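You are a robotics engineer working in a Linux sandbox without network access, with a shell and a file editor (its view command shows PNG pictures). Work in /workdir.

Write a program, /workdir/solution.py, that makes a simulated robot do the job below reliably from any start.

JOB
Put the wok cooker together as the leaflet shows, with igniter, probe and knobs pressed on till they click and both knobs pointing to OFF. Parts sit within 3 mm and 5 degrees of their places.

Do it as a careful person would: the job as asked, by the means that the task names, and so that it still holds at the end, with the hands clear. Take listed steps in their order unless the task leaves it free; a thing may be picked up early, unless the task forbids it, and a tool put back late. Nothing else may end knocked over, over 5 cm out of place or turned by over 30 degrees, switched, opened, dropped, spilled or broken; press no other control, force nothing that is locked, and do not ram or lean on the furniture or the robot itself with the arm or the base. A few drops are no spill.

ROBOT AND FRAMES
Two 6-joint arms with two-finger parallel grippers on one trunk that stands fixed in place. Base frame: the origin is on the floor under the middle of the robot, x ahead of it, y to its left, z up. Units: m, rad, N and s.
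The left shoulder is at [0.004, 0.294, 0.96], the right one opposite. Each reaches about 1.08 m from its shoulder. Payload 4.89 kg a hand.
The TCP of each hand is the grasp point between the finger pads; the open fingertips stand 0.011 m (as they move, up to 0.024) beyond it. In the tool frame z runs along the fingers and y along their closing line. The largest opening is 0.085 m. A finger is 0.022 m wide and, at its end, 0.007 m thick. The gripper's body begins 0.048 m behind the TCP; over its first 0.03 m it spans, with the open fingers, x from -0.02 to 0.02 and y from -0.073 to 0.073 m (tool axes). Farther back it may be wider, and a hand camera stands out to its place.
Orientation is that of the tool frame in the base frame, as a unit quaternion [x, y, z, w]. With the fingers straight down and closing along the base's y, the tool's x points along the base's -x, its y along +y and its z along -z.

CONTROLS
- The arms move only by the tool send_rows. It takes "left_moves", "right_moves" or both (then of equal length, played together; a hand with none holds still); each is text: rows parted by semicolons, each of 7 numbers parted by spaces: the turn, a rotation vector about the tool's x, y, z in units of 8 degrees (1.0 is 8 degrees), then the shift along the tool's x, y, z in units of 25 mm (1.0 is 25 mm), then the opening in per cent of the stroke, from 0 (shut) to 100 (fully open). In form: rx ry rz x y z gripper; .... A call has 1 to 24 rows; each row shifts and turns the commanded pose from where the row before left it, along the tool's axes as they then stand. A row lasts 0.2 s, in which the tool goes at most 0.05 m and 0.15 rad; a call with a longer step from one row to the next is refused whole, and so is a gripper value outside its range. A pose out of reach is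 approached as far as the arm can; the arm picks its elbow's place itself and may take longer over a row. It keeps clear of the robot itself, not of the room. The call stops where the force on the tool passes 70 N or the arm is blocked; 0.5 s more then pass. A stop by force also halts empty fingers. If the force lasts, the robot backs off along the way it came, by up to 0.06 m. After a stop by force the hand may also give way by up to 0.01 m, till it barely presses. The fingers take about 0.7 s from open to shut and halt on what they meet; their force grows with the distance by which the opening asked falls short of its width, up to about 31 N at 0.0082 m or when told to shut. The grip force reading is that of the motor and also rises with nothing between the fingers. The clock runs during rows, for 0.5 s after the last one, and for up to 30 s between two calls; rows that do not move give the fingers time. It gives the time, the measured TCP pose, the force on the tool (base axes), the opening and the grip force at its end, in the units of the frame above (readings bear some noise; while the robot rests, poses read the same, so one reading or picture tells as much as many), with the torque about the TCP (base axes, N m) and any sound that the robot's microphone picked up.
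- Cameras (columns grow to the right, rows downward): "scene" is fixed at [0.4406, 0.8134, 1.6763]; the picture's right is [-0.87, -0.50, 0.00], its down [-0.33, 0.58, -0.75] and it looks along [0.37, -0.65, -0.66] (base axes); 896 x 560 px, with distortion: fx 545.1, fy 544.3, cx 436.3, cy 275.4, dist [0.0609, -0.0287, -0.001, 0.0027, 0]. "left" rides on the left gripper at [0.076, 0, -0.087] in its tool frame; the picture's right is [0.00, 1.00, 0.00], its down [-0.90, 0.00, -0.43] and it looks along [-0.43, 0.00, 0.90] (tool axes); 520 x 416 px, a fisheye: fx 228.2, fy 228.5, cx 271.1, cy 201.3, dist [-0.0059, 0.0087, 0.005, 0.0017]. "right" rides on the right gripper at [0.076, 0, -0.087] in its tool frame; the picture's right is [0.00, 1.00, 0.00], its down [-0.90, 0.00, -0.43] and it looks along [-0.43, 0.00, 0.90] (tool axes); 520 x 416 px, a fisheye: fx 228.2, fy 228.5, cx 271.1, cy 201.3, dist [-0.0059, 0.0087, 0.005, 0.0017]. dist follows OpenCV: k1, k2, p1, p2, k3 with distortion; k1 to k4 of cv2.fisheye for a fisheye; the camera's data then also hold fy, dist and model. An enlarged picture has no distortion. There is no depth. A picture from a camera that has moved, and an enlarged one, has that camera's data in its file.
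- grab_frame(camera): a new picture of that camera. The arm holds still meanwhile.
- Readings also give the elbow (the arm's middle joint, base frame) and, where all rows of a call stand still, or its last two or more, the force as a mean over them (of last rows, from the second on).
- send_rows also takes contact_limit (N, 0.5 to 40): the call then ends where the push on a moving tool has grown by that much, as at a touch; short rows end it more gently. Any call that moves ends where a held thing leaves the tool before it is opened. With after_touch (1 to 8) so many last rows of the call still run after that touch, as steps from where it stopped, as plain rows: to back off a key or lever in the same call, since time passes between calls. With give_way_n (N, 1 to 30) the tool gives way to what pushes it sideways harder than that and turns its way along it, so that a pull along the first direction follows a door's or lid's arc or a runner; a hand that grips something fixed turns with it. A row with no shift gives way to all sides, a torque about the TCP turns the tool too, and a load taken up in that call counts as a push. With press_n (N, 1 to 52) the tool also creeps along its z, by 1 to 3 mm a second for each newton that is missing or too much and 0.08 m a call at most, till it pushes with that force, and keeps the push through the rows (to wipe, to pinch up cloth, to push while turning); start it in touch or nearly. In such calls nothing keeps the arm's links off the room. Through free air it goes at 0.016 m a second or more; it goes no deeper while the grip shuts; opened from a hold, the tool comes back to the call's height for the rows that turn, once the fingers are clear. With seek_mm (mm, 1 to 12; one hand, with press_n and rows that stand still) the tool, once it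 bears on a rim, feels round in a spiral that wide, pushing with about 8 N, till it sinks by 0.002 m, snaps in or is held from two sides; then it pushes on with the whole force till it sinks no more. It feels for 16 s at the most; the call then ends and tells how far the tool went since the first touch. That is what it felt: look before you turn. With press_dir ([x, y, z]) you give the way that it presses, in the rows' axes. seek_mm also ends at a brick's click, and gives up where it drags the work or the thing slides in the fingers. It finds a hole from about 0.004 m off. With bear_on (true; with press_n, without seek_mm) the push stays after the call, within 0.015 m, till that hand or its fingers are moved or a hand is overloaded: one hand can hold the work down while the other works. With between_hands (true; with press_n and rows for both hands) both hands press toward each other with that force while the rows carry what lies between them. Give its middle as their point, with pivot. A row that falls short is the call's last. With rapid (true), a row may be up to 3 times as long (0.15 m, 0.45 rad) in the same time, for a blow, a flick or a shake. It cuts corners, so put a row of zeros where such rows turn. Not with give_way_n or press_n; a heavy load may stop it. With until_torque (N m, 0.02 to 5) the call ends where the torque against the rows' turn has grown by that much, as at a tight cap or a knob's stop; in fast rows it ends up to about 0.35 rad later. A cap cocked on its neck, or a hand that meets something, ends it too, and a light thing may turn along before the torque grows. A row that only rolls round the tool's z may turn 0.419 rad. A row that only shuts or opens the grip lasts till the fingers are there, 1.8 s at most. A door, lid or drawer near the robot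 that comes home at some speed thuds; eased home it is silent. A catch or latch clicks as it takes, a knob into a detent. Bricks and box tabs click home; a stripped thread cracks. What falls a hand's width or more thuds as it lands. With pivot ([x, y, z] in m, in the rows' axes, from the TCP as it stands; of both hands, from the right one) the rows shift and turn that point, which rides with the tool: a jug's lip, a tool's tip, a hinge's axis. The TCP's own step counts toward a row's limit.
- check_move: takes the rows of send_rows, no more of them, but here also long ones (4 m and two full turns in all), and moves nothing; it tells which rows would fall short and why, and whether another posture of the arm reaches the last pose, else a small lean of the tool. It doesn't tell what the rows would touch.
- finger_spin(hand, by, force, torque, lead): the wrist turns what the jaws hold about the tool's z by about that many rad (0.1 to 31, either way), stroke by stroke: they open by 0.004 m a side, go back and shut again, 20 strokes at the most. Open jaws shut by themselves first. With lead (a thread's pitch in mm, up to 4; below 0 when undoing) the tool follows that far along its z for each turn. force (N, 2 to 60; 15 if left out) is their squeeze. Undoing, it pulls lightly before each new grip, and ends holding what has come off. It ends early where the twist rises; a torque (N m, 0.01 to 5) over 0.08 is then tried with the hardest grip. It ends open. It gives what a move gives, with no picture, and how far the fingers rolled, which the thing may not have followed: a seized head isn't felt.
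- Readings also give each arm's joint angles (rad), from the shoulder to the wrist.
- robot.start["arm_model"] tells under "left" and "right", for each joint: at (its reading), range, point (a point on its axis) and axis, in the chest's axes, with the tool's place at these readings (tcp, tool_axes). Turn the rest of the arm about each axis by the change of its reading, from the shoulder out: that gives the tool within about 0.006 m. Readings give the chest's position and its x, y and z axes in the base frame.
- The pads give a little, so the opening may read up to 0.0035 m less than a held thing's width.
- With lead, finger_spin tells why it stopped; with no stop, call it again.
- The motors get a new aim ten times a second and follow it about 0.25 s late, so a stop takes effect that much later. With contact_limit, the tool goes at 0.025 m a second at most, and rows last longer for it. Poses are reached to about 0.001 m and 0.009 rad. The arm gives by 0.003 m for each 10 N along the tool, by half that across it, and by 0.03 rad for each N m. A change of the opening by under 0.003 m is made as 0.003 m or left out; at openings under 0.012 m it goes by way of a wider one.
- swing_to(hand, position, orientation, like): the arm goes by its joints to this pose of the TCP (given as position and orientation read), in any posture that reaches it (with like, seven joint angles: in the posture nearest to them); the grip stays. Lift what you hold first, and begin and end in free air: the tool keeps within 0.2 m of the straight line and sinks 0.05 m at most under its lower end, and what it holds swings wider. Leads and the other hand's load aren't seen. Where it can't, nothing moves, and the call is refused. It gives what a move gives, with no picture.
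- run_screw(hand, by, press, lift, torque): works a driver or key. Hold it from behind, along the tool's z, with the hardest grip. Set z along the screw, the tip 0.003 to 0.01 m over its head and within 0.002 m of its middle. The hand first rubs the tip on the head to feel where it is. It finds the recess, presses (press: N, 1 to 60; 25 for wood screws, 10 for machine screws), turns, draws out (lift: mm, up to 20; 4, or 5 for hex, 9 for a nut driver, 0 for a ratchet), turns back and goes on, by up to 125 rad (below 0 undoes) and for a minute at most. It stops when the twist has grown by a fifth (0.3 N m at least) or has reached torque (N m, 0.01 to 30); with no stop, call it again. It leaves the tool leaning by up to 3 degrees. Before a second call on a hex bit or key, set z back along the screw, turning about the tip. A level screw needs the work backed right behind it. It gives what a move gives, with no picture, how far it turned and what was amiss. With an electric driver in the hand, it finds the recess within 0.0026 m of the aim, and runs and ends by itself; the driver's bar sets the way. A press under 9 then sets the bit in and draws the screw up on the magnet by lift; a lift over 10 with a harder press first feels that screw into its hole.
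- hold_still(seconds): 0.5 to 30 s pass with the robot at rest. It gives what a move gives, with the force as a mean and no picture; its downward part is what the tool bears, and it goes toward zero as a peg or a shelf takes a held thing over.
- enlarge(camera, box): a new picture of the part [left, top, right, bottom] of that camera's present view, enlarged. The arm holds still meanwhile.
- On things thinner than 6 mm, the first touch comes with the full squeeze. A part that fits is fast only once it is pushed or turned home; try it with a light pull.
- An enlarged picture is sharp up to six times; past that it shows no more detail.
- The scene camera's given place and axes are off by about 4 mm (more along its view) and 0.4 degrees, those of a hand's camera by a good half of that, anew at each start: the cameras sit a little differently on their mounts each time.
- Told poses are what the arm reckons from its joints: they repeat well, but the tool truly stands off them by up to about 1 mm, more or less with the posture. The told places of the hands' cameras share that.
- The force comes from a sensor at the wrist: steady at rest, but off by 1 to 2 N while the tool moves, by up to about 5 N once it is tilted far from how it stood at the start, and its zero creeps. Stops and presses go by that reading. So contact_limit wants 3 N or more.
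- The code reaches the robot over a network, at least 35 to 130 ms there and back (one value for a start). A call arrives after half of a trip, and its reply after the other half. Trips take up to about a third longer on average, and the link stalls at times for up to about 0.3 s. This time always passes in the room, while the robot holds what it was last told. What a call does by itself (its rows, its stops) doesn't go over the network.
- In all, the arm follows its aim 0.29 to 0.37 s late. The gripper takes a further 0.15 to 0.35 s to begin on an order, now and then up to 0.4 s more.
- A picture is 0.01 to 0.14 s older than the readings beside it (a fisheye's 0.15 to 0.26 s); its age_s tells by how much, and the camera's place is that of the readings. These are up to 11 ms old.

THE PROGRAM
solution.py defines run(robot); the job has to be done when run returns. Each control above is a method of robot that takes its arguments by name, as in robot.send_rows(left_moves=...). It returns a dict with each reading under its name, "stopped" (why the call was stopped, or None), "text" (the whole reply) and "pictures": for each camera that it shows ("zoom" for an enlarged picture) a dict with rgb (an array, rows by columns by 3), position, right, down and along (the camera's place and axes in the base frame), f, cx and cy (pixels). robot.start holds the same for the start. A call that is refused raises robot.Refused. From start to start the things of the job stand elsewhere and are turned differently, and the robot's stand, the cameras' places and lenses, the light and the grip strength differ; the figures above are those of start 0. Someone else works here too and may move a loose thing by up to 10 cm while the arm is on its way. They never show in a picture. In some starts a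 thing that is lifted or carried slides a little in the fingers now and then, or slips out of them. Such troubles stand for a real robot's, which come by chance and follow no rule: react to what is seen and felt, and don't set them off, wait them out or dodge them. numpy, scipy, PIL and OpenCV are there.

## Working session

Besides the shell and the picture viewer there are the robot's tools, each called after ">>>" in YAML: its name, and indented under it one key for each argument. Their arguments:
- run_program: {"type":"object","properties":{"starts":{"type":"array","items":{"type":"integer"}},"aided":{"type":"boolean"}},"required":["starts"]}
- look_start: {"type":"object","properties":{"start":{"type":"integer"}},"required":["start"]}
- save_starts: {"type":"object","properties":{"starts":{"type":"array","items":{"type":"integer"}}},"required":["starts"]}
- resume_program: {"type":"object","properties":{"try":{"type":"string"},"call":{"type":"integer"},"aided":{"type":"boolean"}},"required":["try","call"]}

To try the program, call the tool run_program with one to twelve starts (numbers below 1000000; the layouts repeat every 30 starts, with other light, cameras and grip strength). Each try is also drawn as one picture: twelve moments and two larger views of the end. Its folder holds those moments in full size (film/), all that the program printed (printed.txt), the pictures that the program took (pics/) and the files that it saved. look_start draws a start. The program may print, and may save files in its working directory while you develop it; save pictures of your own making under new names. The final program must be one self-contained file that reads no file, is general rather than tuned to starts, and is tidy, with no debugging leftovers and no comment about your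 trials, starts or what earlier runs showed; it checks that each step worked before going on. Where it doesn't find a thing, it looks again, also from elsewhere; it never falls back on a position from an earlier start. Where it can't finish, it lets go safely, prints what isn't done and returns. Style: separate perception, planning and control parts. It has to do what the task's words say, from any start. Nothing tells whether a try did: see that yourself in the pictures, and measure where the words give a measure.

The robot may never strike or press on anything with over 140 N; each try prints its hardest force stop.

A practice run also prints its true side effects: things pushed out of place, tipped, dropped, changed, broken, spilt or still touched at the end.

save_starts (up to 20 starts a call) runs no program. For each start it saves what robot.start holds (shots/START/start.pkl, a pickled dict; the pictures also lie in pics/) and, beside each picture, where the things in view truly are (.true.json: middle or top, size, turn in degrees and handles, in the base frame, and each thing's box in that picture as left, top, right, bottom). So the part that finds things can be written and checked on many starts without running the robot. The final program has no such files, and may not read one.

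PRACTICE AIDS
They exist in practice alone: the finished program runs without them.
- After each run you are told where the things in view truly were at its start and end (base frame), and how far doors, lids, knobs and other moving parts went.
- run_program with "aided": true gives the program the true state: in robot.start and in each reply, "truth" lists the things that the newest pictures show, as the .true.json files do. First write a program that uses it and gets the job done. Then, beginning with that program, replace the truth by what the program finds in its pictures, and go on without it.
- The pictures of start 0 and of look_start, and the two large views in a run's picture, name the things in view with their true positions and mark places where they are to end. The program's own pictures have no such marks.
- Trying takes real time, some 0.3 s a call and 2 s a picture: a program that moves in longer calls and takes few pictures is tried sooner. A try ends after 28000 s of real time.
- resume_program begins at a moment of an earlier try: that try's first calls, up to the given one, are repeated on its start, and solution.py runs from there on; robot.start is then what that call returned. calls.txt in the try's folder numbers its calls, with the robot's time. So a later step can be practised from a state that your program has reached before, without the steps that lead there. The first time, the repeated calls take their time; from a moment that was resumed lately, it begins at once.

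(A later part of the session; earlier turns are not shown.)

```bash
cd /workdir && cat src/50_control.py src/37_tracking.py
```

```text
# ======================================================================================
# Control: one arm with its gripper and camera, and the pair of them
# ======================================================================================

class Trouble(Exception):
    """Something did not go as planned; another attempt may put it right."""


class Arm:
    LONGEST_ROW, MOST_ROWS = 45 * MM, 24
    GIVE = 0.15 * MM  # per newton across the tool; twice that along it

    def __init__(self, robot, side):
        self.robot, self.side = robot, side
        self.opening = STROKE  # as last ordered
        self.clicked = False   # whether a part was heard to click home, and not to come off again
        self.note(robot.start)
        self.aim = self.tool   # where the rows sent so far have left the commanded pose
        self.fisheye = robot.start["pictures"][side]
        self.told_mount = inverse(self.tool) @ camera_pose(self.fisheye)
        self.mount = None

    def note(self, reply):
        rotation = Rotation.from_quat(reply[f"{self.side}_orientation"]).as_matrix()
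        self.tool = pose(rotation, reply[f"{self.side}_position"])
        self.width = reply[f"{self.side}_opening"]
        self.force = np.array(reply[f"{self.side}_force"])  #DEV
        heard = str(reply.get("heard", ""))
        home, off = max(heard.rfind("snap"), heard.rfind("click")), heard.rfind("pop")
        if home != off:
            self.clicked = home > off

    def call(self, control, **arguments):
        try:
            return control(**arguments)
        except self.robot.Refused as refusal:
            raise Trouble(f"the robot refused a call: {refusal}") from refusal

    def send(self, poses, **options):
        """Take the tool through the poses, a row each; gives why the robot stopped, or None."""
        for first in range(0, len(poses), self.MOST_ROWS):
            rows, aim = [], self.aim
            for T in poses[first:first + self.MOST_ROWS]:
                step, aim = inverse(aim) @ T, T
                row = (*turn_vector(step[:3, :3]) / (8 * DEG), *step[:3, 3] / (25 * MM), 100 * self.opening / STROKE)
                rows.append(" ".join(f"{value:.4f}" for value in row))
            reply = self.call(self.robot.send_rows, **{f"{self.side}_moves": "; ".join(rows)}, **options)
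            self.note(reply)
            miss = pose_steps(np.array([aim, self.tool]), 0.15)[0]
            dev_reply(self, reply, options, len(rows), miss)  #DEV
            self.aim = between(aim, self.tool, 1 if reply["stopped"] or miss > 2.5 * MM else 0.4)
            if reply["stopped"]:
                return reply["stopped"]
            if miss > 20 * MM:
                return "it fell short"
        return None

    def line(self, goal, step, start=None):
        start = self.aim if start is None else start
        count = int(pose_steps(np.array([start, goal]))[0] / step) + 1
        return [between(start, goal, (k + 1) / count) for k in range(count)]

    def follow(self, path):
        """Move through free air along closely spaced poses, gently at both ends."""
        way = np.append(0, np.cumsum(pose_steps(path) + 1e-9))
        for count in itertools.count(1):
            rows = np.arange(1, count + 1)
            steps = np.minimum(np.minimum(rows * 0.018, rows[::-1] * 0.012), self.LONGEST_ROW)
            if steps.sum() >= way[-1]:
                break
        places = np.interp(np.cumsum(steps) * way[-1] / steps.sum(), way, np.arange(len(path)))
        poses = [between(path[int(p)], path[min(int(p) + 1, len(path) - 1)], p % 1) for p in places]
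        stopped = self.send(poses + poses[-1:])
        if stopped:
            raise Trouble(f"the {self.side} arm stopped on its way: {stopped}")

    def glide(self, goal):
        self.follow(np.array([self.aim] + self.line(goal, 0.01)))

    def feel(self, goal, slow, force=4):
        """Move straight towards goal, slowly over the last stretch, till it takes the force; gives whether it did."""
        length = np.linalg.norm(goal[:3, 3] - self.aim[:3, 3])
        near = between(goal, self.aim, min(slow / max(length, 1e-6), 1))
        return self.send(self.line(near, 5 * MM) + self.line(goal, 1.5 * MM, near), contact_limit=force) is not None

    def press(self, force, depth):
        """Push straight down by depth and on till it takes the force; the arm's own give is allowed for."""
        along = self.aim[:3, 2]
        give = -force * self.GIVE * (UP + along[2] * along)
        self.send(self.line(shifted(self.aim, 1.3 * give - depth * UP), 1.5 * MM), contact_limit=force)

    def seek(self):
        """Feel round for the way in while bearing down on a rim."""
        self.send([self.aim] * 5, press_n=10, seek_mm=4, press_dir=(-self.aim[2, :3]).round(4).tolist())

    def set_opening(self, opening):
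        self.opening = float(np.clip(opening, 0, STROKE))
        self.send([self.aim])

    def enlarged(self, box):
        box = np.clip(box, 0, np.tile(self.fisheye["rgb"].shape[1::-1], 2)).round().astype(int).tolist()
        reply = self.call(self.robot.enlarge, camera=self.side, box=box)
        dev_truth(reply)  #DEV
        return reply["pictures"]["zoom"]

    def calibrate(self):
        """Find the camera's true place on the hand from its open fingers; gives whether it is known."""
        if self.mount is None:
            self.mount = calibrate_mount(self.enlarged([150, 190, 392, 330]), self.told_mount)
        return self.mount is not None

    def look(self, point, radius):
        """An enlarged view of what lies within radius of a point."""
        sight = apply(inverse(self.tool @ self.told_mount), point)
        distance, f = np.linalg.norm(sight), self.fisheye["f"]
        centre = (self.fisheye["cx"], self.fisheye["cy"]) + f * angle_between(sight, UP) * unit(sight[:2])
        half = max(f * np.arctan(radius / distance), 44)
        picture = self.enlarged(np.concatenate([centre - half, centre + half]))
        self.tool = camera_pose(picture) @ inverse(self.told_mount)
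        mount = self.told_mount if self.mount is None else self.mount
        return View(picture, self.tool @ mount, (self.tool, self.width), distance)


class Rig:
    """Both arms at the counter. One at a time is out over it; the other waits at its side."""

    def __init__(self, arms, planner):
        self.arms, self.planner = arms, planner
        self.active = None
        self.load = None  # (part, its pose in the tool frame) while the active hand holds one

    def travel(self, arm, goal):
        if self.active not in (None, arm):
            self.park(self.active)
        self.active = arm
        arm.follow(self.planner.path(arm.side, arm.aim, goal, max(arm.opening, arm.width), self.load))

    def park(self, arm):
        sign = self.planner.kinematics[arm.side].sign
        self.travel(arm, pose(DOWN, [0.42, 0.48 * sign, self.planner.scene.counter + 0.33]))
        self.active = None

    def nearest_arm(self, point):
        return min(self.arms.values(), key=lambda arm: np.linalg.norm(point - self.planner.kinematics[arm.side].base)
                   - 0.15 * (arm is self.active))

    def views_of(self, point, radius, distance, sights):
        """Views of a place by the empty hand, one for each (azimuth, elevation) that it can take up."""
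        arm, views = self.nearest_arm(point), []
        for azimuth, elevation in sights:
            tool = self.planner.viewpoint(arm.side, arm.aim, point, azimuth, elevation, distance)
            if tool is not None:
                arm.opening = STROKE
                self.travel(arm, tool)
                if arm.calibrate():
                    views.append(arm.look(point, radius))
        return views
def nearest_equivalent(kind, T, like):
    """The pose T, for a round part spun about its axis to come nearest to another pose."""
    return pose(turn_onto(like[:3, 2], T[:3, 2]) @ like[:3, :3], T[:3, 3]) if kind.round else T


def mismatch(kind, A, B):
    """By how far and by what angle two poses of a part differ."""
    A = nearest_equivalent(kind, A, B)
    return (np.linalg.norm(apply(A, kind.shape.middle) - apply(B, kind.shape.middle)),
            np.linalg.norm(turn_vector(A[:3, :3] @ B[:3, :3].T)))


def best_fit(fits):
    return max(fits, key=lambda fit: fit.quality)


def refit_resting(scene, part, views):
    """Fit a part that is expected to rest about where it was last seen."""
    axis = abs(part.pose[2, 2])
    lean = 0.01 if axis > 0.998 or part.kind.shape is PLUG and axis < 0.1 else 0.05
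    spread = ((6 * MM, 6 * MM, 0.7 * MM), (lean, lean, 0.15))
    return best_fit(fit_part(part.kind, shifted(part.pose, np.array(offset) * MM), views, scene, (3, 2, 1.2, 0.8),
                             spread, [part], prior=part.pose, density=140)
                    for offset in ((0, 0, 0), (3, 0, 0), (-3, 0, 0), (0, 3, 0), (0, -3, 0)))


def tip_settled(scene, part, views):
    """The pose of a lying plug, or that pose end for end if its seam and tip then fit the views better."""
    axis = part.pose[:3, 2]
    flipped = turned_about(part.pose, turn(np.pi * unit(UP - axis[2] * axis)), apply(part.pose, 10 * MM * UP))
    lean = 0.002 if abs(axis[2]) < 0.05 else 0.1
    return best_fit(fit_part(part.kind, shifted(T, axis * slide * MM), views, scene, (2.5, 1.5, 0.8),
                             (4 * MM, (lean, lean, 0.1)), [part], density=140)
                    for T in (part.pose, flipped) for slide in (-2, 0, 2)).pose


def centred_between_pads(held, grip):
    """The part's pose in the tool frame once the pads have shut on it and have squared it up."""
    ideal = inverse(grip.tool)
    pads = np.array([0, 0, fingertip(grip.width) - PAD_CORNER])
    swing = turn_vector(held[:3, :3] @ ideal[:3, :3].T) * EY
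    slide = (apply(held @ grip.tool, pads) - pads) * [1, 0, 1]
    return shifted(turned_about(ideal, turn(swing), pads), slide)


def fit_held(kind, held, view):
    """Fit a part in the hand, where it may have slid between the pads; held is its expected pose in the tool frame."""
    tool, opening = view.hand
    pads = np.array([0, 0, fingertip(opening) - PAD_CORNER])
    sag = 0.05 if kind.shape.radius > 0.055 and kind.round else 0.01  # a ring gripped by its wall hangs a little
    down = unit(-tool[2, :3] * [1, 0, 1])

    def fit_from(drop, aside, swing, slide, play):
        offset = (drop * down + aside * np.cross(EY, down)) * MM
        start = tool @ shifted(turned_about(held, turn(EY * swing * DEG), pads), offset)
        return fit_pose(kind.shape, start, [view], np.array([2.5, 1.6, 1, 0.7]) * MM,
                        ((slide, 0.4 * MM, slide), (sag, play, 0.015)), axes=tool[:3, :3],
                        about=apply(inverse(held), pads), density=140)

    firm = fit_from(0, 0, 0, 0.7 * MM, 0.02)
    slid = best_fit(fit_from(*start, 2 * MM, 0.07)
                    for start in [(drop, 0, swing) for drop in (-3, 0, 4, 8) for swing in (0, -8, 8, -18, 18)]
                    + [(0, aside, 0) for aside in (-4, 4)])
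    return slid if slid.quality > 1.1 * firm.quality + 0.05 else firm


def fit_assembly(scene, views, place, left_out=()):
    """Fit the cooker, with the parts that are seated close to a place; the other parts may hide some of it."""
    solids, blockers = list(COOKER.solids), []
    for part in scene.parts:
        if part.seat and part not in left_out and np.linalg.norm(part.pose[:2, 3] - place[:2]) < 0.04:
            solids += [solid.placed(part.seat.place) for solid in part.kind.shape.solids]
        elif np.linalg.norm(part.middle - scene.middle) < 0.25:
            blockers.append((part.kind.shape, part.pose))
    spread = ((2.5 * MM, 2.5 * MM, 0.6 * MM), (0.003, 0.003, 0.006))
    return fit_pose(Shape(solids, COOKER.marks), scene.cooker, views, np.array([4, 2.5, 1.5, 0.8]) * MM, spread,
                    about=apply(inverse(scene.cooker), place), blockers=blockers, density=600)


def fit_seated(scene, part, target, views):
    """Fit a part that should sit at the target."""
    blockers = [thing for thing in scene.things(part) if thing[0] not in BOARDS]
    return fit_pose(part.kind.shape, target, views, np.array([3, 2, 1.2, 0.8]) * MM, (2 * MM, 0.06),
                    blockers=blockers, density=160)
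```

```bash
cd /workdir && cat src/60_job.py
```

```text
# ======================================================================================
# The job: looking for things, handling them, and going through the leaflet
# ======================================================================================

class Lookout:
    """Keeps the scene up to date by looking at it."""

    SURVEY_SIGHTS = ((0, 90), (-70, 58), (0, 52), (70, 58))  # azimuth and elevation in degrees
    CLOSE_SIGHTS = ((-55, 62), (0, 88), (55, 62))
    CHECK_SIGHTS = ((-50, 56), (50, 56))
    BOARD_LOADS = ([DRIP_BOWL, LARGE_CROWN, SMALL_CROWN, PROBE, IGNITER],
                   [FLAME_RING, FLAME_CAP] + 4 * [FINGER] + 2 * [GAS_KNOB])

    def __init__(self, rig, scene):
        self.rig, self.scene = rig, scene
        self.traces = []  # places where parts went missing

    def side_middle(self, sign):
        return self.scene.middle + [-0.08, 0.33 * sign, -0.045]

    def settle_cooker(self, first_view):
        scene = self.scene
        views = [first_view] + self.rig.views_of(scene.middle, 0.19, 0.3, [(-10, 65)])
        fit = fit_pose(COOKER, scene.cooker, views, np.array([6, 3, 2, 1]) * MM, (0.02, (0.002, 0.002, 0.1)), density=200)
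        dev_fit("cooker", COOKER, fit, views)  #DEV
        scene.cooker = fit.pose

    def survey(self, sign):
        """Look over the counter on one side of the cooker for the board there and the parts that belong to it."""
        scene = self.scene
        corners = scene.middle + np.array([(-0.28, 0.1 * sign, 0), (0.2, 0.62 * sign, 0)])
        low, high = corners.min(0), corners.max(0)
        views = self.rig.views_of(self.side_middle(sign), 0.24, 0.4, [(sign * a, e) for a, e in self.SURVEY_SIGHTS])
        board = find_board(scene, views, low, high) if len(views) > 1 else None
        if board:
            scene.boards[board[0]] = board[1].pose
            missing = scene.missing()
            wanted = [kind for kind in dict.fromkeys(self.BOARD_LOADS[BOARDS.index(board[0])])
                      for _ in range(missing.count(kind))]
            search = Search(scene, views, low, high, (scene.counter, scene.counter + BOARD_HEIGHT))
            dev_found("left" if sign > 0 else "right", search.find(wanted, SUSPECT_MERIT), views, scene)  #DEV
            self.confirm(search, wanted, scene.loose())

    def confirm(self, search, wanted, found):
        """Take a close look at doubtful finds, and search the same views again in place of those that prove false."""
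        for _ in range(3):
            doubtful = [part for part in found if part.merit < SURE_MERIT and not part.inspected]
            for part in doubtful:
                if part in self.scene.parts and not self.inspect(part):
                    search.decoys.append((part.kind, part.middle))
            wanted = [kind for kind in self.scene.missing() if kind in wanted]
            if not doubtful or not wanted:
                break
            found = search.find(wanted, SUSPECT_MERIT)

    def inspect(self, part):
        """Find a part anew from close by; gives whether one of its kind is there. If not, it is dropped from the scene."""
        scene, middle, radius = self.scene, part.middle, part.kind.shape.radius + 0.035
        views = self.rig.views_of(middle, radius, 0.2, self.CLOSE_SIGHTS)
        if len(views) < 2:
            part.inspected = True
            return True
        scene.parts.remove(part)
        low, high = middle - radius, middle + radius
        found = Search(scene, views, low, high, scene.levels(low, high), [part]).find([part.kind], CLOSE_MERIT)
        for new in found:
            new.inspected = True
            if new.kind.shape is PLUG and new.pose[2, 2] < 0.8:
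                new.pose = tip_settled(scene, new, views)
        dev_found("inspect", found, views, scene)  #DEV
        if not found:
            self.traces.append(middle)
        return bool(found)

    def lose(self, part, place):
        self.scene.parts.remove(part)
        self.traces.append(place)

    def comb(self, centre, radius, sights):
        """Search a region for all missing parts; known ones that are not where they were are missing too."""
        scene = self.scene
        views = self.rig.views_of(centre, radius, 0.16 + radius, sights)
        if len(views) < 2:
            return
        for part in scene.loose():
            if np.abs(part.middle - centre)[:2].max() < 0.8 * radius and refit_resting(scene, part, views).contour < 0.2:
                scene.parts.remove(part)
        low, high, wanted = centre - 1.1 * radius, centre + 1.1 * radius, scene.missing()
        search = Search(scene, views, low, high, scene.levels(low, high))
        found = search.find(wanted, SUSPECT_MERIT)
        dev_found("comb", found, views, scene)  #DEV
        self.confirm(search, wanted, found)

    def hunt(self):
        """Look for missing parts, first where they went missing, then all over the counter and the cooker."""
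        scene = self.scene
        traces, self.traces = self.traces, []
        regions = [(place * [1, 1, 0] + min(place[2], scene.cooker[2, 3]) * UP, 0.14) for place in traces[::-1][:2]]
        wide = [(self.side_middle(sign), 0.26) for sign in (1, -1)] + [(scene.middle + [-0.06, 0, 0], 0.23)]
        near = [(self.side_middle(sign) + [x, y, 0], 0.14) for sign in (1, -1) for x in (-0.1, 0.1) for y in (-0.12, 0.12)]
        lead = regions[0][0] if regions else self.side_middle(1 if set(scene.missing()) & set(self.BOARD_LOADS[0]) else -1)
        for group in (wide, near):
            regions += sorted(group, key=lambda region: np.linalg.norm(region[0] - lead))
        for centre, radius in regions:
            if scene.missing():
                self.comb(centre, radius, ((-45, 60), (0, 88), (45, 60)) + ((0, 48),) * (radius > 0.2))
        self.traces = []

    def check(self, parts):
        """Look from two sides whether seated parts sit right; gives those that do not."""
        scene = self.scene
        centre = np.mean([part.middle for part in parts], axis=0)
        radius = max(np.linalg.norm(part.middle - centre) + part.kind.shape.radius for part in parts) + 0.025
        views = self.rig.views_of(centre, radius, 0.15 + 0.7 * radius, self.CHECK_SIGHTS)
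        if not views:
            return []
        assembly = fit_assembly(scene, views, centre, parts)
        dev_fit("cooker check", COOKER, assembly, views, scene.cooker)  #DEV
        wrong = []
        for part in parts:
            target = nearest_equivalent(part.kind, assembly.pose @ part.seat.place, part.pose)
            fit = fit_seated(scene, part, target, views)
            dev_fit("check " + part.kind.name, part.kind.shape, fit, views, target)  #DEV
            distance, angle = mismatch(part.kind, fit.pose, target)
            marked = not part.kind.spots or spot_match(part.kind.spots, fit.pose[None], views, 1.5 * MM)[0] > 0.3
            if fit.contour < 0.25 or distance > 2.6 * MM or angle > 4.3 * DEG or not marked:
                wrong.append(part)
        return wrong


class Handler:
    """Carries one part at a time."""

    def __init__(self, rig, scene, lookout):
        self.rig, self.scene, self.lookout, self.planner = rig, scene, lookout, rig.planner

    def carry(self, move):
        """Make a planned move; after any trouble the hand is empty and the scene is brought up to date."""
        arm = self.rig.arms[move.side]
        try:
            self.pick_up(arm, move)
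            self.put_down(arm, move, move.target, move.seat)
        except Trouble:
            self.planner.setbacks.append((move.part.kind, arm.side, move.source @ move.grip.tool))
            if self.rig.load:
                self.give_back(arm, move)
            raise

    def pick_up(self, arm, move):
        part, grip = move.part, move.grip
        part.pose = move.source
        before = backed_off(part.pose @ grip.tool)
        roomy = np.isfinite(self.planner.crowding(before[None], STROKE, self.scene.things())[0])
        arm.opening = STROKE if roomy else grip.width + 2 * move.gap
        self.rig.travel(arm, before)
        view = arm.look(part.middle, part.kind.shape.radius + 0.015)
        fit = refit_resting(self.scene, part, [view])
        dev_fit("pick " + part.kind.name, part.kind.shape, fit, [view], part.pose)  #DEV
        distance, angle = mismatch(part.kind, fit.pose, part.pose)
        if fit.contour < 0.3 or distance > 5 * MM or angle > 12 * DEG:
            self.lookout.inspect(part)
            raise Trouble(f"the {part.kind.name} is not as it was seen")
        part.pose = nearest_equivalent(part.kind, fit.pose, part.pose)
        tool = part.pose @ grip.tool
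        arm.opening = grip.width + 2 * move.gap
        arm.glide(backed_off(tool, 0.035))
        if arm.feel(tool, 6 * MM) and np.linalg.norm(arm.tool[:3, 3] - tool[:3, 3]) > 3 * MM:
            self.withdraw(arm, part, f"the fingers met something at the {part.kind.name}")
        arm.set_opening(0)
        dev_note(f"grip {grip.width * 1000:.1f} reads {arm.width * 1000:.1f}")  #DEV
        if not self.holds(arm, grip):
            arm.set_opening(max(arm.width, grip.width) + 2 * move.gap)
            self.withdraw(arm, part, f"the grip on the {part.kind.name} failed")
        self.rig.load = part, centred_between_pads(inverse(arm.tool) @ part.pose, grip)
        arm.glide(shifted(arm.aim, LIFT * UP))

    @staticmethod
    def holds(arm, grip):
        return arm.width > 1 * MM and abs(arm.width - grip.width) < 4 * MM

    def withdraw(self, arm, part, why):
        arm.glide(backed_off(arm.aim))
        self.lookout.inspect(part)
        raise Trouble(why)

    def line_up(self, arm, move, target, seat):
        """Sight the held part and its place, and bring it above that; gives the part's pose at the place."""
        part, held = self.rig.load
        kind = part.kind
        aside = 0.028 if seat and kind.shape.radius < 0.055 else 0
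        self.rig.travel(arm, self.planner.sighting(arm.side, target @ inverse(held), arm.width, self.rig.load, aside))
        if not self.holds(arm, move.grip):
            raise Trouble(f"the {kind.name} has left the hand")
        middles = apply(np.array([arm.tool @ held, target]), kind.shape.middle[None])[:, 0]
        view = arm.look(middles.mean(0), max(kind.shape.radius + 0.03, 0.065))
        fit = fit_held(kind, held, view)
        dev_fit("held " + kind.name, kind.shape, fit, [view], arm.tool @ held)  #DEV
        part.pose = nearest_equivalent(kind, fit.pose, arm.tool @ held)
        held = inverse(arm.tool) @ part.pose
        self.rig.load = part, held
        if seat:
            assembly = fit_assembly(self.scene, [view], target[:3, 3])
            dev_fit("assembly", COOKER, assembly, [view], self.scene.cooker)  #DEV
            target = nearest_equivalent(kind, assembly.pose @ seat.place, target)
        above = shifted(target @ inverse(held), ((seat.entry if seat else 0) + 12) * MM * UP)
        level = shifted(above, (arm.aim[2, 3] - above[2, 3]) * UP)
        arm.follow(np.array([arm.aim] + arm.line(level, 0.005) + arm.line(above, 0.005, level)))
        return target

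    def insert(self, arm, target, seat):
        """Lower the held part into its seat, and press it if it has to click; gives whether it went home."""
        goal, entry = target @ inverse(self.rig.load[1]), seat.entry * MM

        def left():
            dev_note(f"off {((arm.tool - goal)[:3, 3] * 1000).round(1)}")  #DEV
            return arm.tool[2, 3] - goal[2, 3] - seat.drop * MM

        arm.clicked = False
        arm.feel(shifted(goal, -5 * MM * UP), entry + 8 * MM, 9)
        if left() > (entry / 2 if seat.clicks else 2.5 * MM):
            arm.seek()
        if not seat.clicks:
            return left() < max(entry / 2, 2.5 * MM)
        for force in (26, 36):
            if not arm.clicked and left() < entry / 2 + 1 * MM:
                arm.press(force, 4 * MM)
        return arm.clicked

    def put_down(self, arm, move, target, seat):
        part = move.part
        for _ in range(2):
            target = self.line_up(arm, move, target, seat)
            if not seat:
                arm.feel(shifted(target @ inverse(self.rig.load[1]), -6 * MM * UP), 12 * MM)
            if not seat or self.insert(arm, target, seat):
                break
            if not self.holds(arm, move.grip):
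                raise Trouble(f"the {part.kind.name} has left the hand")
            arm.glide(shifted(arm.aim, (seat.entry + 12) * MM * UP))
        else:
            self.planner.setbacks.append((part.kind, arm.side, target @ move.grip.tool))
            raise Trouble(f"the {part.kind.name} did not go into its place")
        self.let_go(arm, target, seat)
        if seat and seat.clicks and not arm.clicked:
            part.seat = None

    def let_go(self, arm, T, seat):
        """Open the hand on the held part, which then stands at pose T, and draw back."""
        part = self.rig.load[0]
        arm.set_opening(arm.width + 2 * NARROW_GAP + 1 * MM)
        part.pose, part.seat, part.inspected, self.rig.load = T, seat, False, None
        arm.glide(backed_off(arm.aim))

    def give_back(self, arm, move):
        """Put the held part back where it came from, or else down where it is; if it has fallen, note where."""
        try:
            if self.holds(arm, move.grip):
                self.put_down(arm, move, move.source, None)
        except Trouble:
            if self.rig.load and self.holds(arm, move.grip):
                arm.feel(shifted(arm.aim, (self.scene.counter - arm.aim[2, 3]) * UP), 0)
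                self.let_go(arm, arm.tool @ self.rig.load[1], None)
        if self.rig.load:
            self.rig.load = None
            self.lookout.lose(move.part, arm.tool[:3, 3])
            arm.glide(shifted(arm.aim, LIFT * UP))


class Job:
    OVERVIEWS = ((0.62, 0.2, -10), (0.62, -0.1, -10), (0.55, 0.35, 10))  # x, y and heading (degrees) of the left hand

    def __init__(self, robot):
        self.arms = {side: Arm(robot, side) for side in ("left", "right")}
        self.kinematics = {side: Kinematics(side, robot.start["chest position"]) for side in self.arms}
        self.scene = self.rig = self.lookout = self.handler = None

    def take_stock(self):
        """Find the cooker and the parts; gives whether the cooker is there."""
        arm = self.arms["left"]
        for x, y, heading in self.OVERVIEWS:
            arm.glide(pose(turn(UP * heading * DEG) @ turn(-EY * 15 * DEG) @ DOWN, [x, y, 1.27]))
            arm.calibrate()
            view = arm.look(apply(arm.tool, np.array([-0.03, 0, 0.3])), 0.3)
            fit = find_cooker(view, (0.94, 0.96, 0.98))
            if fit and fit.support > 0.42:
                break
        else:
            return False
        self.scene = Scene(fit.pose)
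        self.rig = Rig(self.arms, Planner(self.scene, self.kinematics))
        self.lookout = Lookout(self.rig, self.scene)
        self.handler = Handler(self.rig, self.scene, self.lookout)
        self.rig.park(self.arms["right"])
        self.rig.active = arm
        self.lookout.settle_cooker(view)
        for sign in (-1, 1):
            self.lookout.survey(sign)
        self.lookout.traces.clear()
        return True

    def seated(self, step):
        return [part for part in self.scene.parts if part.seat in step]

    def open_seats(self, step):
        return [seat for seat in step if not any(part.seat is seat for part in self.scene.parts)]

    def advance(self, seats):
        """Make one carry towards filling the seats; of seats alike, the farthest comes first."""
        def at_hand():
            return [part for part in self.scene.loose() if any(part.kind is seat.kind for seat in seats)]

        for part in at_hand():
            if not part.inspected and (part.kind.shape is PLUG or part.pose[2, 2] < 0.99):
                self.lookout.inspect(part)
        if self.scene.missing():
            self.lookout.hunt()
            if not at_hand():
                raise Trouble("a part was not found")
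            if not all(part.inspected or part.kind.shape is not PLUG for part in at_hand()):
                return
        seats = sorted(seats, key=lambda seat: -(self.scene.cooker @ seat.place)[0, 3])
        planner = self.rig.planner
        move = seats[0].kind is FINGER and planner.best_move(at_hand(), seats[:1]) or planner.best_move(at_hand(), seats)
        if move is None:
            for part in at_hand():
                self.lookout.inspect(part)
            raise Trouble("no way was found to bring a part to its place")
        dev_move(move)  #DEV
        self.handler.carry(move)

    def complete(self, step):
        """Work at a step of the leaflet till it is seen to be done; gives whether it was."""
        for _ in range(4 * len(step) + 6):
            try:
                if self.open_seats(step):
                    self.advance(self.open_seats(step))
                    continue
                wrong = self.lookout.check(self.seated(step))
                if not wrong:
                    return True
                for part in wrong:
                    print(f"The {part.kind.name} does not sit right.")
                    part.seat = None
                    self.lookout.inspect(part)
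            except Trouble as trouble:
                print(f"Trouble: {trouble}.")
        return False

    def run(self):
        if not self.take_stock():
            print("Not done: the cooker was not found.")
            return
        done = all(self.complete(step) for step in LEAFLET + (LEAFLET[-2],))
        if self.rig.active:
            self.rig.park(self.rig.active)
        undone = [seat.kind.name for step in LEAFLET for seat in self.open_seats(step)]
        print("The cooker is assembled." if done else f"Not done: {', '.join(undone) or 'the last check'}.")


def run(robot):
    dev_run(robot, Job)  #DEV
    return  #DEV
    Job(robot).run()
```

```bash
cd /workdir && cat src/35_scene.py
```

```text
# ======================================================================================
# Perception: the scene and the search for things in it
# ======================================================================================

BOARD_HEIGHT = 12 * MM
SUSPECT_MERIT, SURE_MERIT = 0.7, 1.03  # a find between these has to reach CLOSE_MERIT in views from close by
CLOSE_MERIT = 0.85
BOARDS = [Shape([block(-width / 2, width / 2, length, -12, 0, drawn=[2, 3])])
          for width, length in ((239, 359), (209, 339))]
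COOKER_SPOTS = ((brass, [(0, 0, 29)]), (brass, [(STEM_X, STEM_Y, 8)]), (brass, [(STEM_X, -STEM_Y, 8)]),
                (copper, [(0, -PIN_Y, STEP_Z)]))
COOKER_TOP = ((pale, [(x, y, 0) for x in (-165, -125, -20, 20) for y in (-90, -65, 65, 90)] + [(-150, 0, 0)] * 4),)


@dataclass(eq=False)
class Part:
    kind: Kind
    pose: np.ndarray
    seat: object = None      # where it has been fitted
    merit: float = 0.0       # how well it matched the pictures in which it was found
    inspected: bool = False  # whether it has been looked at from close by where it now is

    @property
    def middle(self):
        return apply(self.pose, self.kind.shape.middle)


class Scene:
    """What is known of the cooker, the drying boards and the parts."""

    def __init__(self, cooker):
        self.cooker = cooker
        self.boards = {}  # shape -> pose
        self.parts = []

    @property
    def counter(self):
        return self.cooker[2, 3] - COOKER_HEIGHT

    @property
    def middle(self):
        return apply(self.cooker, COOKER.middle * [1, 1, 0])

    def loose(self):
        return [part for part in self.parts if not part.seat]

    def missing(self):
        """The kinds of the parts that the leaflet names and the scene lacks."""
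        kinds = [seat.kind for step in LEAFLET for seat in step]
        for part in self.parts:
            kinds.remove(part.kind)
        return kinds

    def levels(self, low, high):
        """The heights at which a part may rest in a region."""
        levels = [self.counter, self.counter + BOARD_HEIGHT]
        inner = lattice(*(spaced(a + 0.03, b - 0.03, 0.01) for a, b in zip(low[:2], high[:2])), [self.counter + 0.03])
        local = apply(inverse(self.cooker), inner.reshape(-1, 3))
        over = COOKER.solids[0].distance(local) < 0
        if over.any():
            on_burner = np.linalg.norm(local[:, :2], axis=1).min() < 0.06
            levels = levels * (not over.all()) + [self.cooker[2, 3] + z * MM for z in (0, 7, 17, 32)[:2 + 2 * on_burner]]
        return levels

    def fixtures(self):
        return [(COOKER, self.cooker), *self.boards.items()]

    def things(self, *left_out):
        return self.fixtures() + [(p.kind.shape, p.pose) for p in self.parts if p not in left_out]

    def distance(self, points, things, far=0.02):
        """Distance from the points to the counter and the things; it is exact up to far."""
        distance, far = points[:, 2] - self.counter, np.broadcast_to(far, len(points))
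        boxes = [apply(T, lattice(*zip(*shape.bounds)).reshape(-1, 3)) for shape, T in things]
        low = np.flatnonzero(points[:, 2] - far < max(box[:, 2].max() for box in boxes))
        x, y, z, far = (np.ascontiguousarray(column[low]) for column in (*points.T, far))
        for (shape, T), box in zip(things, boxes):
            (mx, my, _), (hx, hy, _) = box.mean(0), np.ptp(box, axis=0) / 2
            near = np.flatnonzero(np.abs(y - my) - far < hy)
            near = low[near[np.maximum(np.abs(x[near] - mx) - hx, z[near] - box[:, 2].max()) < far[near]]]
            if len(near):
                distance[near] = np.minimum(distance[near], shape.distance(apply(inverse(T), points[near])))
        return distance


def spot_match(spots, poses, views, slack):
    """How well coloured spots show in the views, for each of the poses; they may be off by slack (m)."""
    return np.mean([view.likeness(colour, slack)[view.cells(apply(poses, np.array(points) * MM))].mean(1)
                    for colour, points in spots for view in views], axis=0)


def distinct(shape, poses, scores, count, apart, is_round=False):
    """Indices of the best poses of which no two put the shape in nearly the same place."""
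    marks = shape.middle + shape.radius * np.array([UP, -UP] if is_round else [UP, -UP, EX, -EX]) * 0.7
    order = np.argsort(-scores)[:4000]
    places, chosen = apply(poses[order], marks), []
    while len(order) and len(chosen) < count:
        chosen.append(order[0])
        keep = np.linalg.norm(places - places[0], axis=2).max(1) > apart
        order, places = order[keep], places[keep]
    return chosen


def find_cooker(view, heights):
    """The best fit of the cooker in a view: its brass boss and stems suggest poses, and its edges decide."""
    size = max(int(5 * MM * view.f / view.distance), 2)
    solid = cv2.erode(view.likeness(brass), np.ones((size, size), np.uint8)) * view.clear
    blobs = cv2.connectedComponentsWithStats(np.uint8(solid > 0.5))[3][1:80]
    rays = np.column_stack([(blobs - view.centre) / view.f, np.ones(len(blobs))]) @ view.camera[:3, :3].T
    yaws = turn(np.arange(0, 360, 1.5)[:, None] * DEG * UP)
    poses = [poses_from(yaws, np.tile(view.eye + ray * (z + 25 * MM - view.eye[2]) / ray[2] - 25 * MM * UP, (240, 1)))
             for ray in rays if ray[2] < -0.2 for z in heights]
    if not poses:
        return None
    poses = np.concatenate(poses)
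    scores = spot_match(COOKER_SPOTS, poses, [view], 2.5 * MM) + spot_match(COOKER_SPOTS, poses, [view], 6 * MM)
    scores *= spot_match(COOKER_TOP, poses, [view], 0) ** 2
    fits = [fit_pose(COOKER, poses[i], [view], np.array([10, 6, 4, 2, 1.5]) * MM, (0.02, (0.002, 0.002, 0.1)))
            for i in distinct(COOKER, poses, scores, 6, 0.012)]
    return max(fits, key=lambda fit: fit.support)


def overhead(view, image, low, high, z, cell):
    """An image of a view laid onto a level plane, indexed by x and y; also where it is seen."""
    points = lattice(np.arange(low[0], high[0], cell), np.arange(low[1], high[1], cell), [z])[:, :, 0]
    pixels = view.project(points)[0]
    return view.sample(image, pixels), view.shows(pixels)


def find_board(scene, views, low, high):
    """Shape and fit of the green board that fills most of the region."""
    z, cell = scene.counter + BOARD_HEIGHT, 2 * MM
    maps, seen = zip(*(overhead(view, view.likeness(green), low, high, z, cell) for view in views))
    mask = np.sum(np.multiply(maps, seen), 0) > 0.6 * np.maximum(np.sum(seen, 0), 1)
    mask = cv2.morphologyEx(np.uint8(mask), cv2.MORPH_OPEN, np.ones((4, 4), np.uint8))
    labels, count = ndimage.label(ndimage.binary_dilation(mask, iterations=12))
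    if not count:
        return None
    cells = np.argwhere(mask & (labels == 1 + np.argmax(np.bincount(labels.ravel())[1:])))
    centre, size, angle = cv2.minAreaRect(np.float32(cells))
    T = pose(turn(UP * (angle + 90 * (size[0] > size[1])) * DEG), [*(low[:2] + np.array(centre) * cell), z])
    fits = [(shape, fit_pose(shape, T, views, np.array([10, 5, 3]) * MM, ((0.02, 0.02, 1e-4), (1e-4, 1e-4, 0.1)),
                             blockers=[(COOKER, scene.cooker)], colour=green, density=160)) for shape in BOARDS]
    return max(fits, key=lambda item: item[1].contour)


class Hull:
    """How surely each cell of a region is filled with a colour: every view that sees it has to show that colour."""

    CELL = 2.5 * MM

    def __init__(self, scene, views, colour, low, high):
        self.low = np.array([low[0], low[1], scene.counter])
        self.solitude = 2.0 if colour is white else 0.8  # much else is white, but those things are larger
        grid = lattice(*(np.arange(a, b, self.CELL, dtype=np.float32) for a, b in zip(self.low, high)))
        self.values = np.zeros(grid.shape[:3], np.float32)
        points, live = grid.reshape(-1, 3), np.arange(grid[..., 0].size)
        total, least, seen = np.zeros(len(live)), np.ones(len(live)), np.zeros(len(live))
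        to_cooker = inverse(scene.cooker)
        for view in views:
            pixels = view.cells(points[live])
            value, shown = view.likeness(colour)[pixels], view.clear[pixels] > 0
            local = apply(to_cooker, points[live])
            enter, leave = COOKER.solids[0].crossing(local, apply(to_cooker, view.eye) - local)
            shown &= (enter > leave) | (leave < 0)
            cells = live[shown]
            total[cells] += value[shown]
            least[cells] = np.minimum(least[cells], value[shown])
            seen[cells] += 1
            live = live[seen[live] - total[live] < 1.8]
        mean = total[live] / np.maximum(seen[live], 1)
        self.values.flat[live] = (0.35 * least[live] + 0.65 * mean ** 3) * (seen[live] >= min(2, len(views)))
        self.values[[0, -1]] = self.values[:, [0, -1]] = self.values[:, :, [0, -1]] = 0
        for shape, T in scene.things():
            self.erase(shape, T)

    def erase(self, shape, T):
        cells = np.argwhere(self.values > 0)
        cells = cells[np.linalg.norm(self.low + cells * self.CELL - apply(T, shape.middle), axis=1) < shape.radius + 0.01]
        inside = shape.distance(apply(inverse(T), self.low + cells * self.CELL)) < (0 if shape in BOARDS else 2.5 * MM)
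        self.values[tuple(cells[inside].T)] = 0

    def at(self, points):
        index = np.clip(((points - self.low) / self.CELL + 0.5).astype(np.intp), 0, np.array(self.values.shape) - 1)
        return self.values[index[..., 0], index[..., 1], index[..., 2]]

    def match(self, shape, poses, probes=None):
        inside, around = (points[:probes] for points in probe_points(shape))
        return self.at(apply(poses, inside)).mean(1) - self.solitude * self.at(apply(poses, around)).mean(1)


@lru_cache(None)
def probe_points(shape):
    """Points spread through a shape's inside, and through a shell around it."""
    low, high = shape.bounds
    points = lattice(*(spaced(a - 8 * MM, b + 8 * MM, 1.5 * MM) for a, b in zip(low, high))).reshape(-1, 3)
    distance = shape.distance(points)

    def spread(points, count):
        chosen, gap = [len(points) // 2], np.full(len(points), np.inf)
        while len(chosen) < count:
            gap = np.minimum(gap, np.linalg.norm(points - points[chosen[-1]], axis=1))
            chosen.append(np.argmax(gap))
        return points[chosen]

    return spread(points[distance < -1.4 * MM], 60), spread(points[np.abs(distance - 5.5 * MM) < 1.5 * MM], 90)


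def edge_match(shape, poses, views, blur):
    """How well the shape's creases lie along picture edges, for each of many poses; self-hiding is ignored."""
    creases = shape.creases(2 * MM)
    picked = np.random.default_rng(0).permutation(len(creases[0]))[:72]
    points, tangents, a, b, convex = (column[picked] for column in creases)
    total, count = np.zeros(len(poses)), np.zeros(len(poses))
    for view in views:
        to_camera = np.float32(inverse(view.camera) @ poses)
        eyes = -np.einsum("nij,ni->nj", to_camera[:, :3, :3], to_camera[:, :3, 3])
        front_a, front_b = (eyes @ n.T > np.sum(n * points, 1) for n in (a, b))
        facing = np.where(convex, front_a | front_b, front_a & front_b)
        p = to_camera[:, :3, :3] @ np.float32(points.T) + to_camera[:, :3, 3:]
        t = to_camera[:, :3, :3] @ np.float32(tangents.T)
        x, y = p[:, 0] / p[:, 2], p[:, 1] / p[:, 2]
        along = (t[:, 0] - x * t[:, 2]) - 1j * (t[:, 1] - y * t[:, 2])
        u, v = (np.clip(c * view.f + view.centre[k] + 0.5, 0, view.size[k] - 1).astype(np.int32)
                for k, c in enumerate((x, y)))
        facing &= view.clear[v, u] > 0
        total -= np.sum((view.edge_field(blur)[v, u] * along * along).real / (np.abs(along) ** 2 + 0.05) * facing, 1)
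        count += facing.sum(1)
    return total / np.maximum(count, 20 * len(views))


def climb(shape, T, score, random):
    """A better pose near T by random steps that shrink."""
    for size in (1, 1, 0.7, 0.5, 0.35):
        steps = random.normal(size=(60, 6)) * size * np.repeat([2.2 * MM, min(3.5 * MM / shape.radius, 0.15)], 3)
        steps[0] = 0
        rotations = turn(steps[:, 3:]) @ T[:3, :3]
        poses = poses_from(rotations, apply(T, shape.middle) + steps[:, :3] - rotations @ shape.middle)
        T = poses[np.argmax(score(poses))]
    return T


def unrest(scene, kind, T, left_out=()):
    """How far (m) the part is from resting: sunk in, hovering, or leaning past the places that bear it."""
    skin = apply(T, kind.shape.skin(3 * MM if kind.shape.radius < 0.04 else 5 * MM))
    gaps = scene.distance(skin, scene.things(*left_out))
    bearing = cv2.convexHull(np.float32(skin[gaps < max(gaps.min(), 0) + 0.1 * kind.shape.radius, :2]))
    overhang = -cv2.pointPolygonTest(bearing, tuple(apply(T, probe_points(kind.shape)[0].mean(0))[:2]), True)
    return max(abs(gaps.min()) - 2.5 * MM, 0) + max(overhang - 1.5 * MM, 0)


def levelled(kind, T):
    """The nearest pose in which the part's axis is upright or, for one that may lie on its side, level."""
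    axis = T[:3, 2]
    lying = ON_SIDE in kind.rests and abs(axis[2]) < 0.7
    return turned_about(T, turn_onto(axis, unit(axis * [1, 1, 0]) if lying else UP), apply(T, kind.shape.middle))


def fit_part(kind, T, views, scene, reaches=(4, 2.5, 1.2), spread=(0.01, 0.25), left_out=(), **options):
    middle = apply(T, kind.shape.middle)
    blockers = [(shape, place) for shape, place in scene.things(*left_out) if shape not in BOARDS
                and np.linalg.norm(apply(place, shape.middle) - middle) < shape.radius + kind.shape.radius + 0.03]
    return fit_pose(kind.shape, T, views, np.array(reaches) * MM, spread, blockers=blockers, colour=kind.colour,
                    **options)


class Search:
    """Finds parts in a region from several views of it."""

    def __init__(self, scene, views, low, high, levels, hints=()):
        self.scene, self.views, self.low, self.high, self.levels = scene, views, low, high, levels
        self.hints = hints  # parts as they were last known
        self.decoys = []    # (kind, place) of look-alikes
        self.hulls = {}
        self.random = np.random.default_rng(0)

    def hull(self, colour):
        if colour not in self.hulls:
            top = [*self.high[:2], max(self.levels) + (0.075 if colour is black else 0.045)]
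            self.hulls[colour] = Hull(self.scene, self.views, colour, self.low, top)
        return self.hulls[colour]

    def colour_match(self, kind, poses, slack=1.5 * MM, probes=None):
        match = 0.5 if kind.colour is None else self.hull(kind.colour).match(kind.shape, poses, probes)
        if kind.spots:
            match = match + spot_match(kind.spots, poses, self.views, slack) - 0.6
        return match

    def looks(self, kind, poses, blur):
        edges = 0 if kind.shape is PLUG else 1  # a plug shows hardly any creases
        return np.concatenate([self.colour_match(kind, batch, blur)
                               + (edges and edge_match(kind.shape, batch, self.views, blur))
                               for batch in np.array_split(poses, len(poses) // 3000 + 1)])

    def resting_poses(self, kind, budget):
        """Poses in which the part would rest on one of the levels, with its inside in its colour if it has one."""
        if kind.colour is None:
            axes = (np.arange(a + 0.6 * kind.shape.radius, b, 5 * MM) for a, b in zip(self.low[:2], self.high[:2]))
            return poses_from(np.eye(3), lattice(*axes, self.levels).reshape(-1, 3))
        hull, inside = self.hull(kind.colour), probe_points(kind.shape)[0][:6]
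        anchors = self.low[:2] + np.argwhere(hull.values[::2, ::2].max(2) > 0.2) * 2 * hull.CELL
        found = [np.zeros((0, 4, 4))]
        for rest, level in itertools.product(kind.rests, self.levels):
            R = turn(np.array(rest) * DEG)
            height = level - (kind.shape.skin(4 * MM) @ R[2]).min()
            count = 1 if kind.round and not any(rest) else 40 if kind.shape.radius > 0.04 else 18
            for yawed in turn(np.outer(np.arange(count), UP) * 2 * np.pi / count) @ R:
                offsets = inside @ yawed.T
                positions = np.column_stack([anchors - offsets[0, :2], np.full(len(anchors), height)])
                positions = positions[hull.at(positions + offsets[0]) > 0.1]
                poses = poses_from(yawed, positions[hull.at(positions[:, None] + offsets).mean(1) > 0.18])
                if len(poses):
                    found.append(poses[np.argsort(-self.colour_match(kind, poses, 4 * MM, 20))[:budget // count]])
        return np.concatenate(found)

    def candidates(self, kind, count, budget):
        poses = self.resting_poses(kind, budget)
        for place in (place for other, place in self.decoys if other is kind):
            poses = poses[np.linalg.norm(apply(poses, kind.shape.middle[None])[:, 0] - place, axis=1) > 0.025]
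        hinted = [part.pose for part in self.hints if part.kind is kind]
        if not len(poses):
            return [(kind, fit_part(kind, T, self.views, self.scene)) for T in hinted]
        apart = min(0.35 * kind.shape.radius, 0.015)
        chosen = distinct(kind.shape, poses, self.looks(kind, poses, 3 * MM), 10 + 10 * count, apart, kind.round)
        poses = np.array([climb(kind.shape, T, lambda p: self.looks(kind, p, 1.5 * MM), self.random)
                          for T in [*poses[chosen], *3 * hinted]])
        chosen = distinct(kind.shape, poses, self.looks(kind, poses, 1.5 * MM), 2 + 2 * count, apart / 2, kind.round)
        return [(kind, fit_part(kind, T, self.views, self.scene)) for T in [*poses[chosen], *hinted]]

    def merit(self, kind, fit):
        return (fit.contour + float(np.squeeze(self.colour_match(kind, fit.pose[None])))
                - min(40 * unrest(self.scene, kind, fit.pose), 0.6))

    def polished(self, kind, fit):
        """The best of a fit and its rivals: level, and for the plugs end for end."""
        flat = levelled(kind, fit.pose)
        starts = [flat] if angle_between(flat[:3, 2], fit.pose[:3, 2]) < 45 * DEG else []
        if kind.shape is PLUG:
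            about = apply(flat, 10 * MM * UP)
            starts += [turned_about(flat, turn(UP * yaw * DEG), about) for yaw in (20, -20, 180, 160, 200)]
        rivals = [fit_part(kind, T, self.views, self.scene, spread=(0.01, (1e-3, 1e-3, 0.3))) for T in starts]
        margin = 0.15 if kind.shape is PLUG else 0.02
        return max(rivals + [fit], key=lambda rival: self.merit(kind, rival) - margin * (rival is fit))

    def find(self, wanted, enough):
        """Add as many of the wanted kinds to the scene as can be found with enough merit; gives the new parts."""
        wanted, found = list(wanted), []
        for hull, part in itertools.product(self.hulls.values(), self.scene.parts):
            hull.erase(part.kind.shape, part.pose)
        for budget, breadth, least in ((1600, 1, max(enough, SURE_MERIT)), (8000, 3, enough)):
            pool = [item for kind in dict.fromkeys(wanted)
                    for item in self.candidates(kind, wanted.count(kind) + breadth - 1, budget)]
            while pool:
                merits = [self.merit(*item) for item in pool]
                kind, fit = pool.pop(int(np.argmax(merits)))
                if max(merits) < least - 0.35:
                    break
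                fit = self.polished(kind, fit)
                merit = self.merit(kind, fit)
                if merit >= least:
                    found.append(Part(kind, fit.pose, merit=merit))
                    self.scene.parts.append(found[-1])
                    wanted.remove(kind)
                    for hull in self.hulls.values():
                        hull.erase(kind.shape, fit.pose)
                    pool = [item for item in pool if item[0] in wanted]
        return found
```

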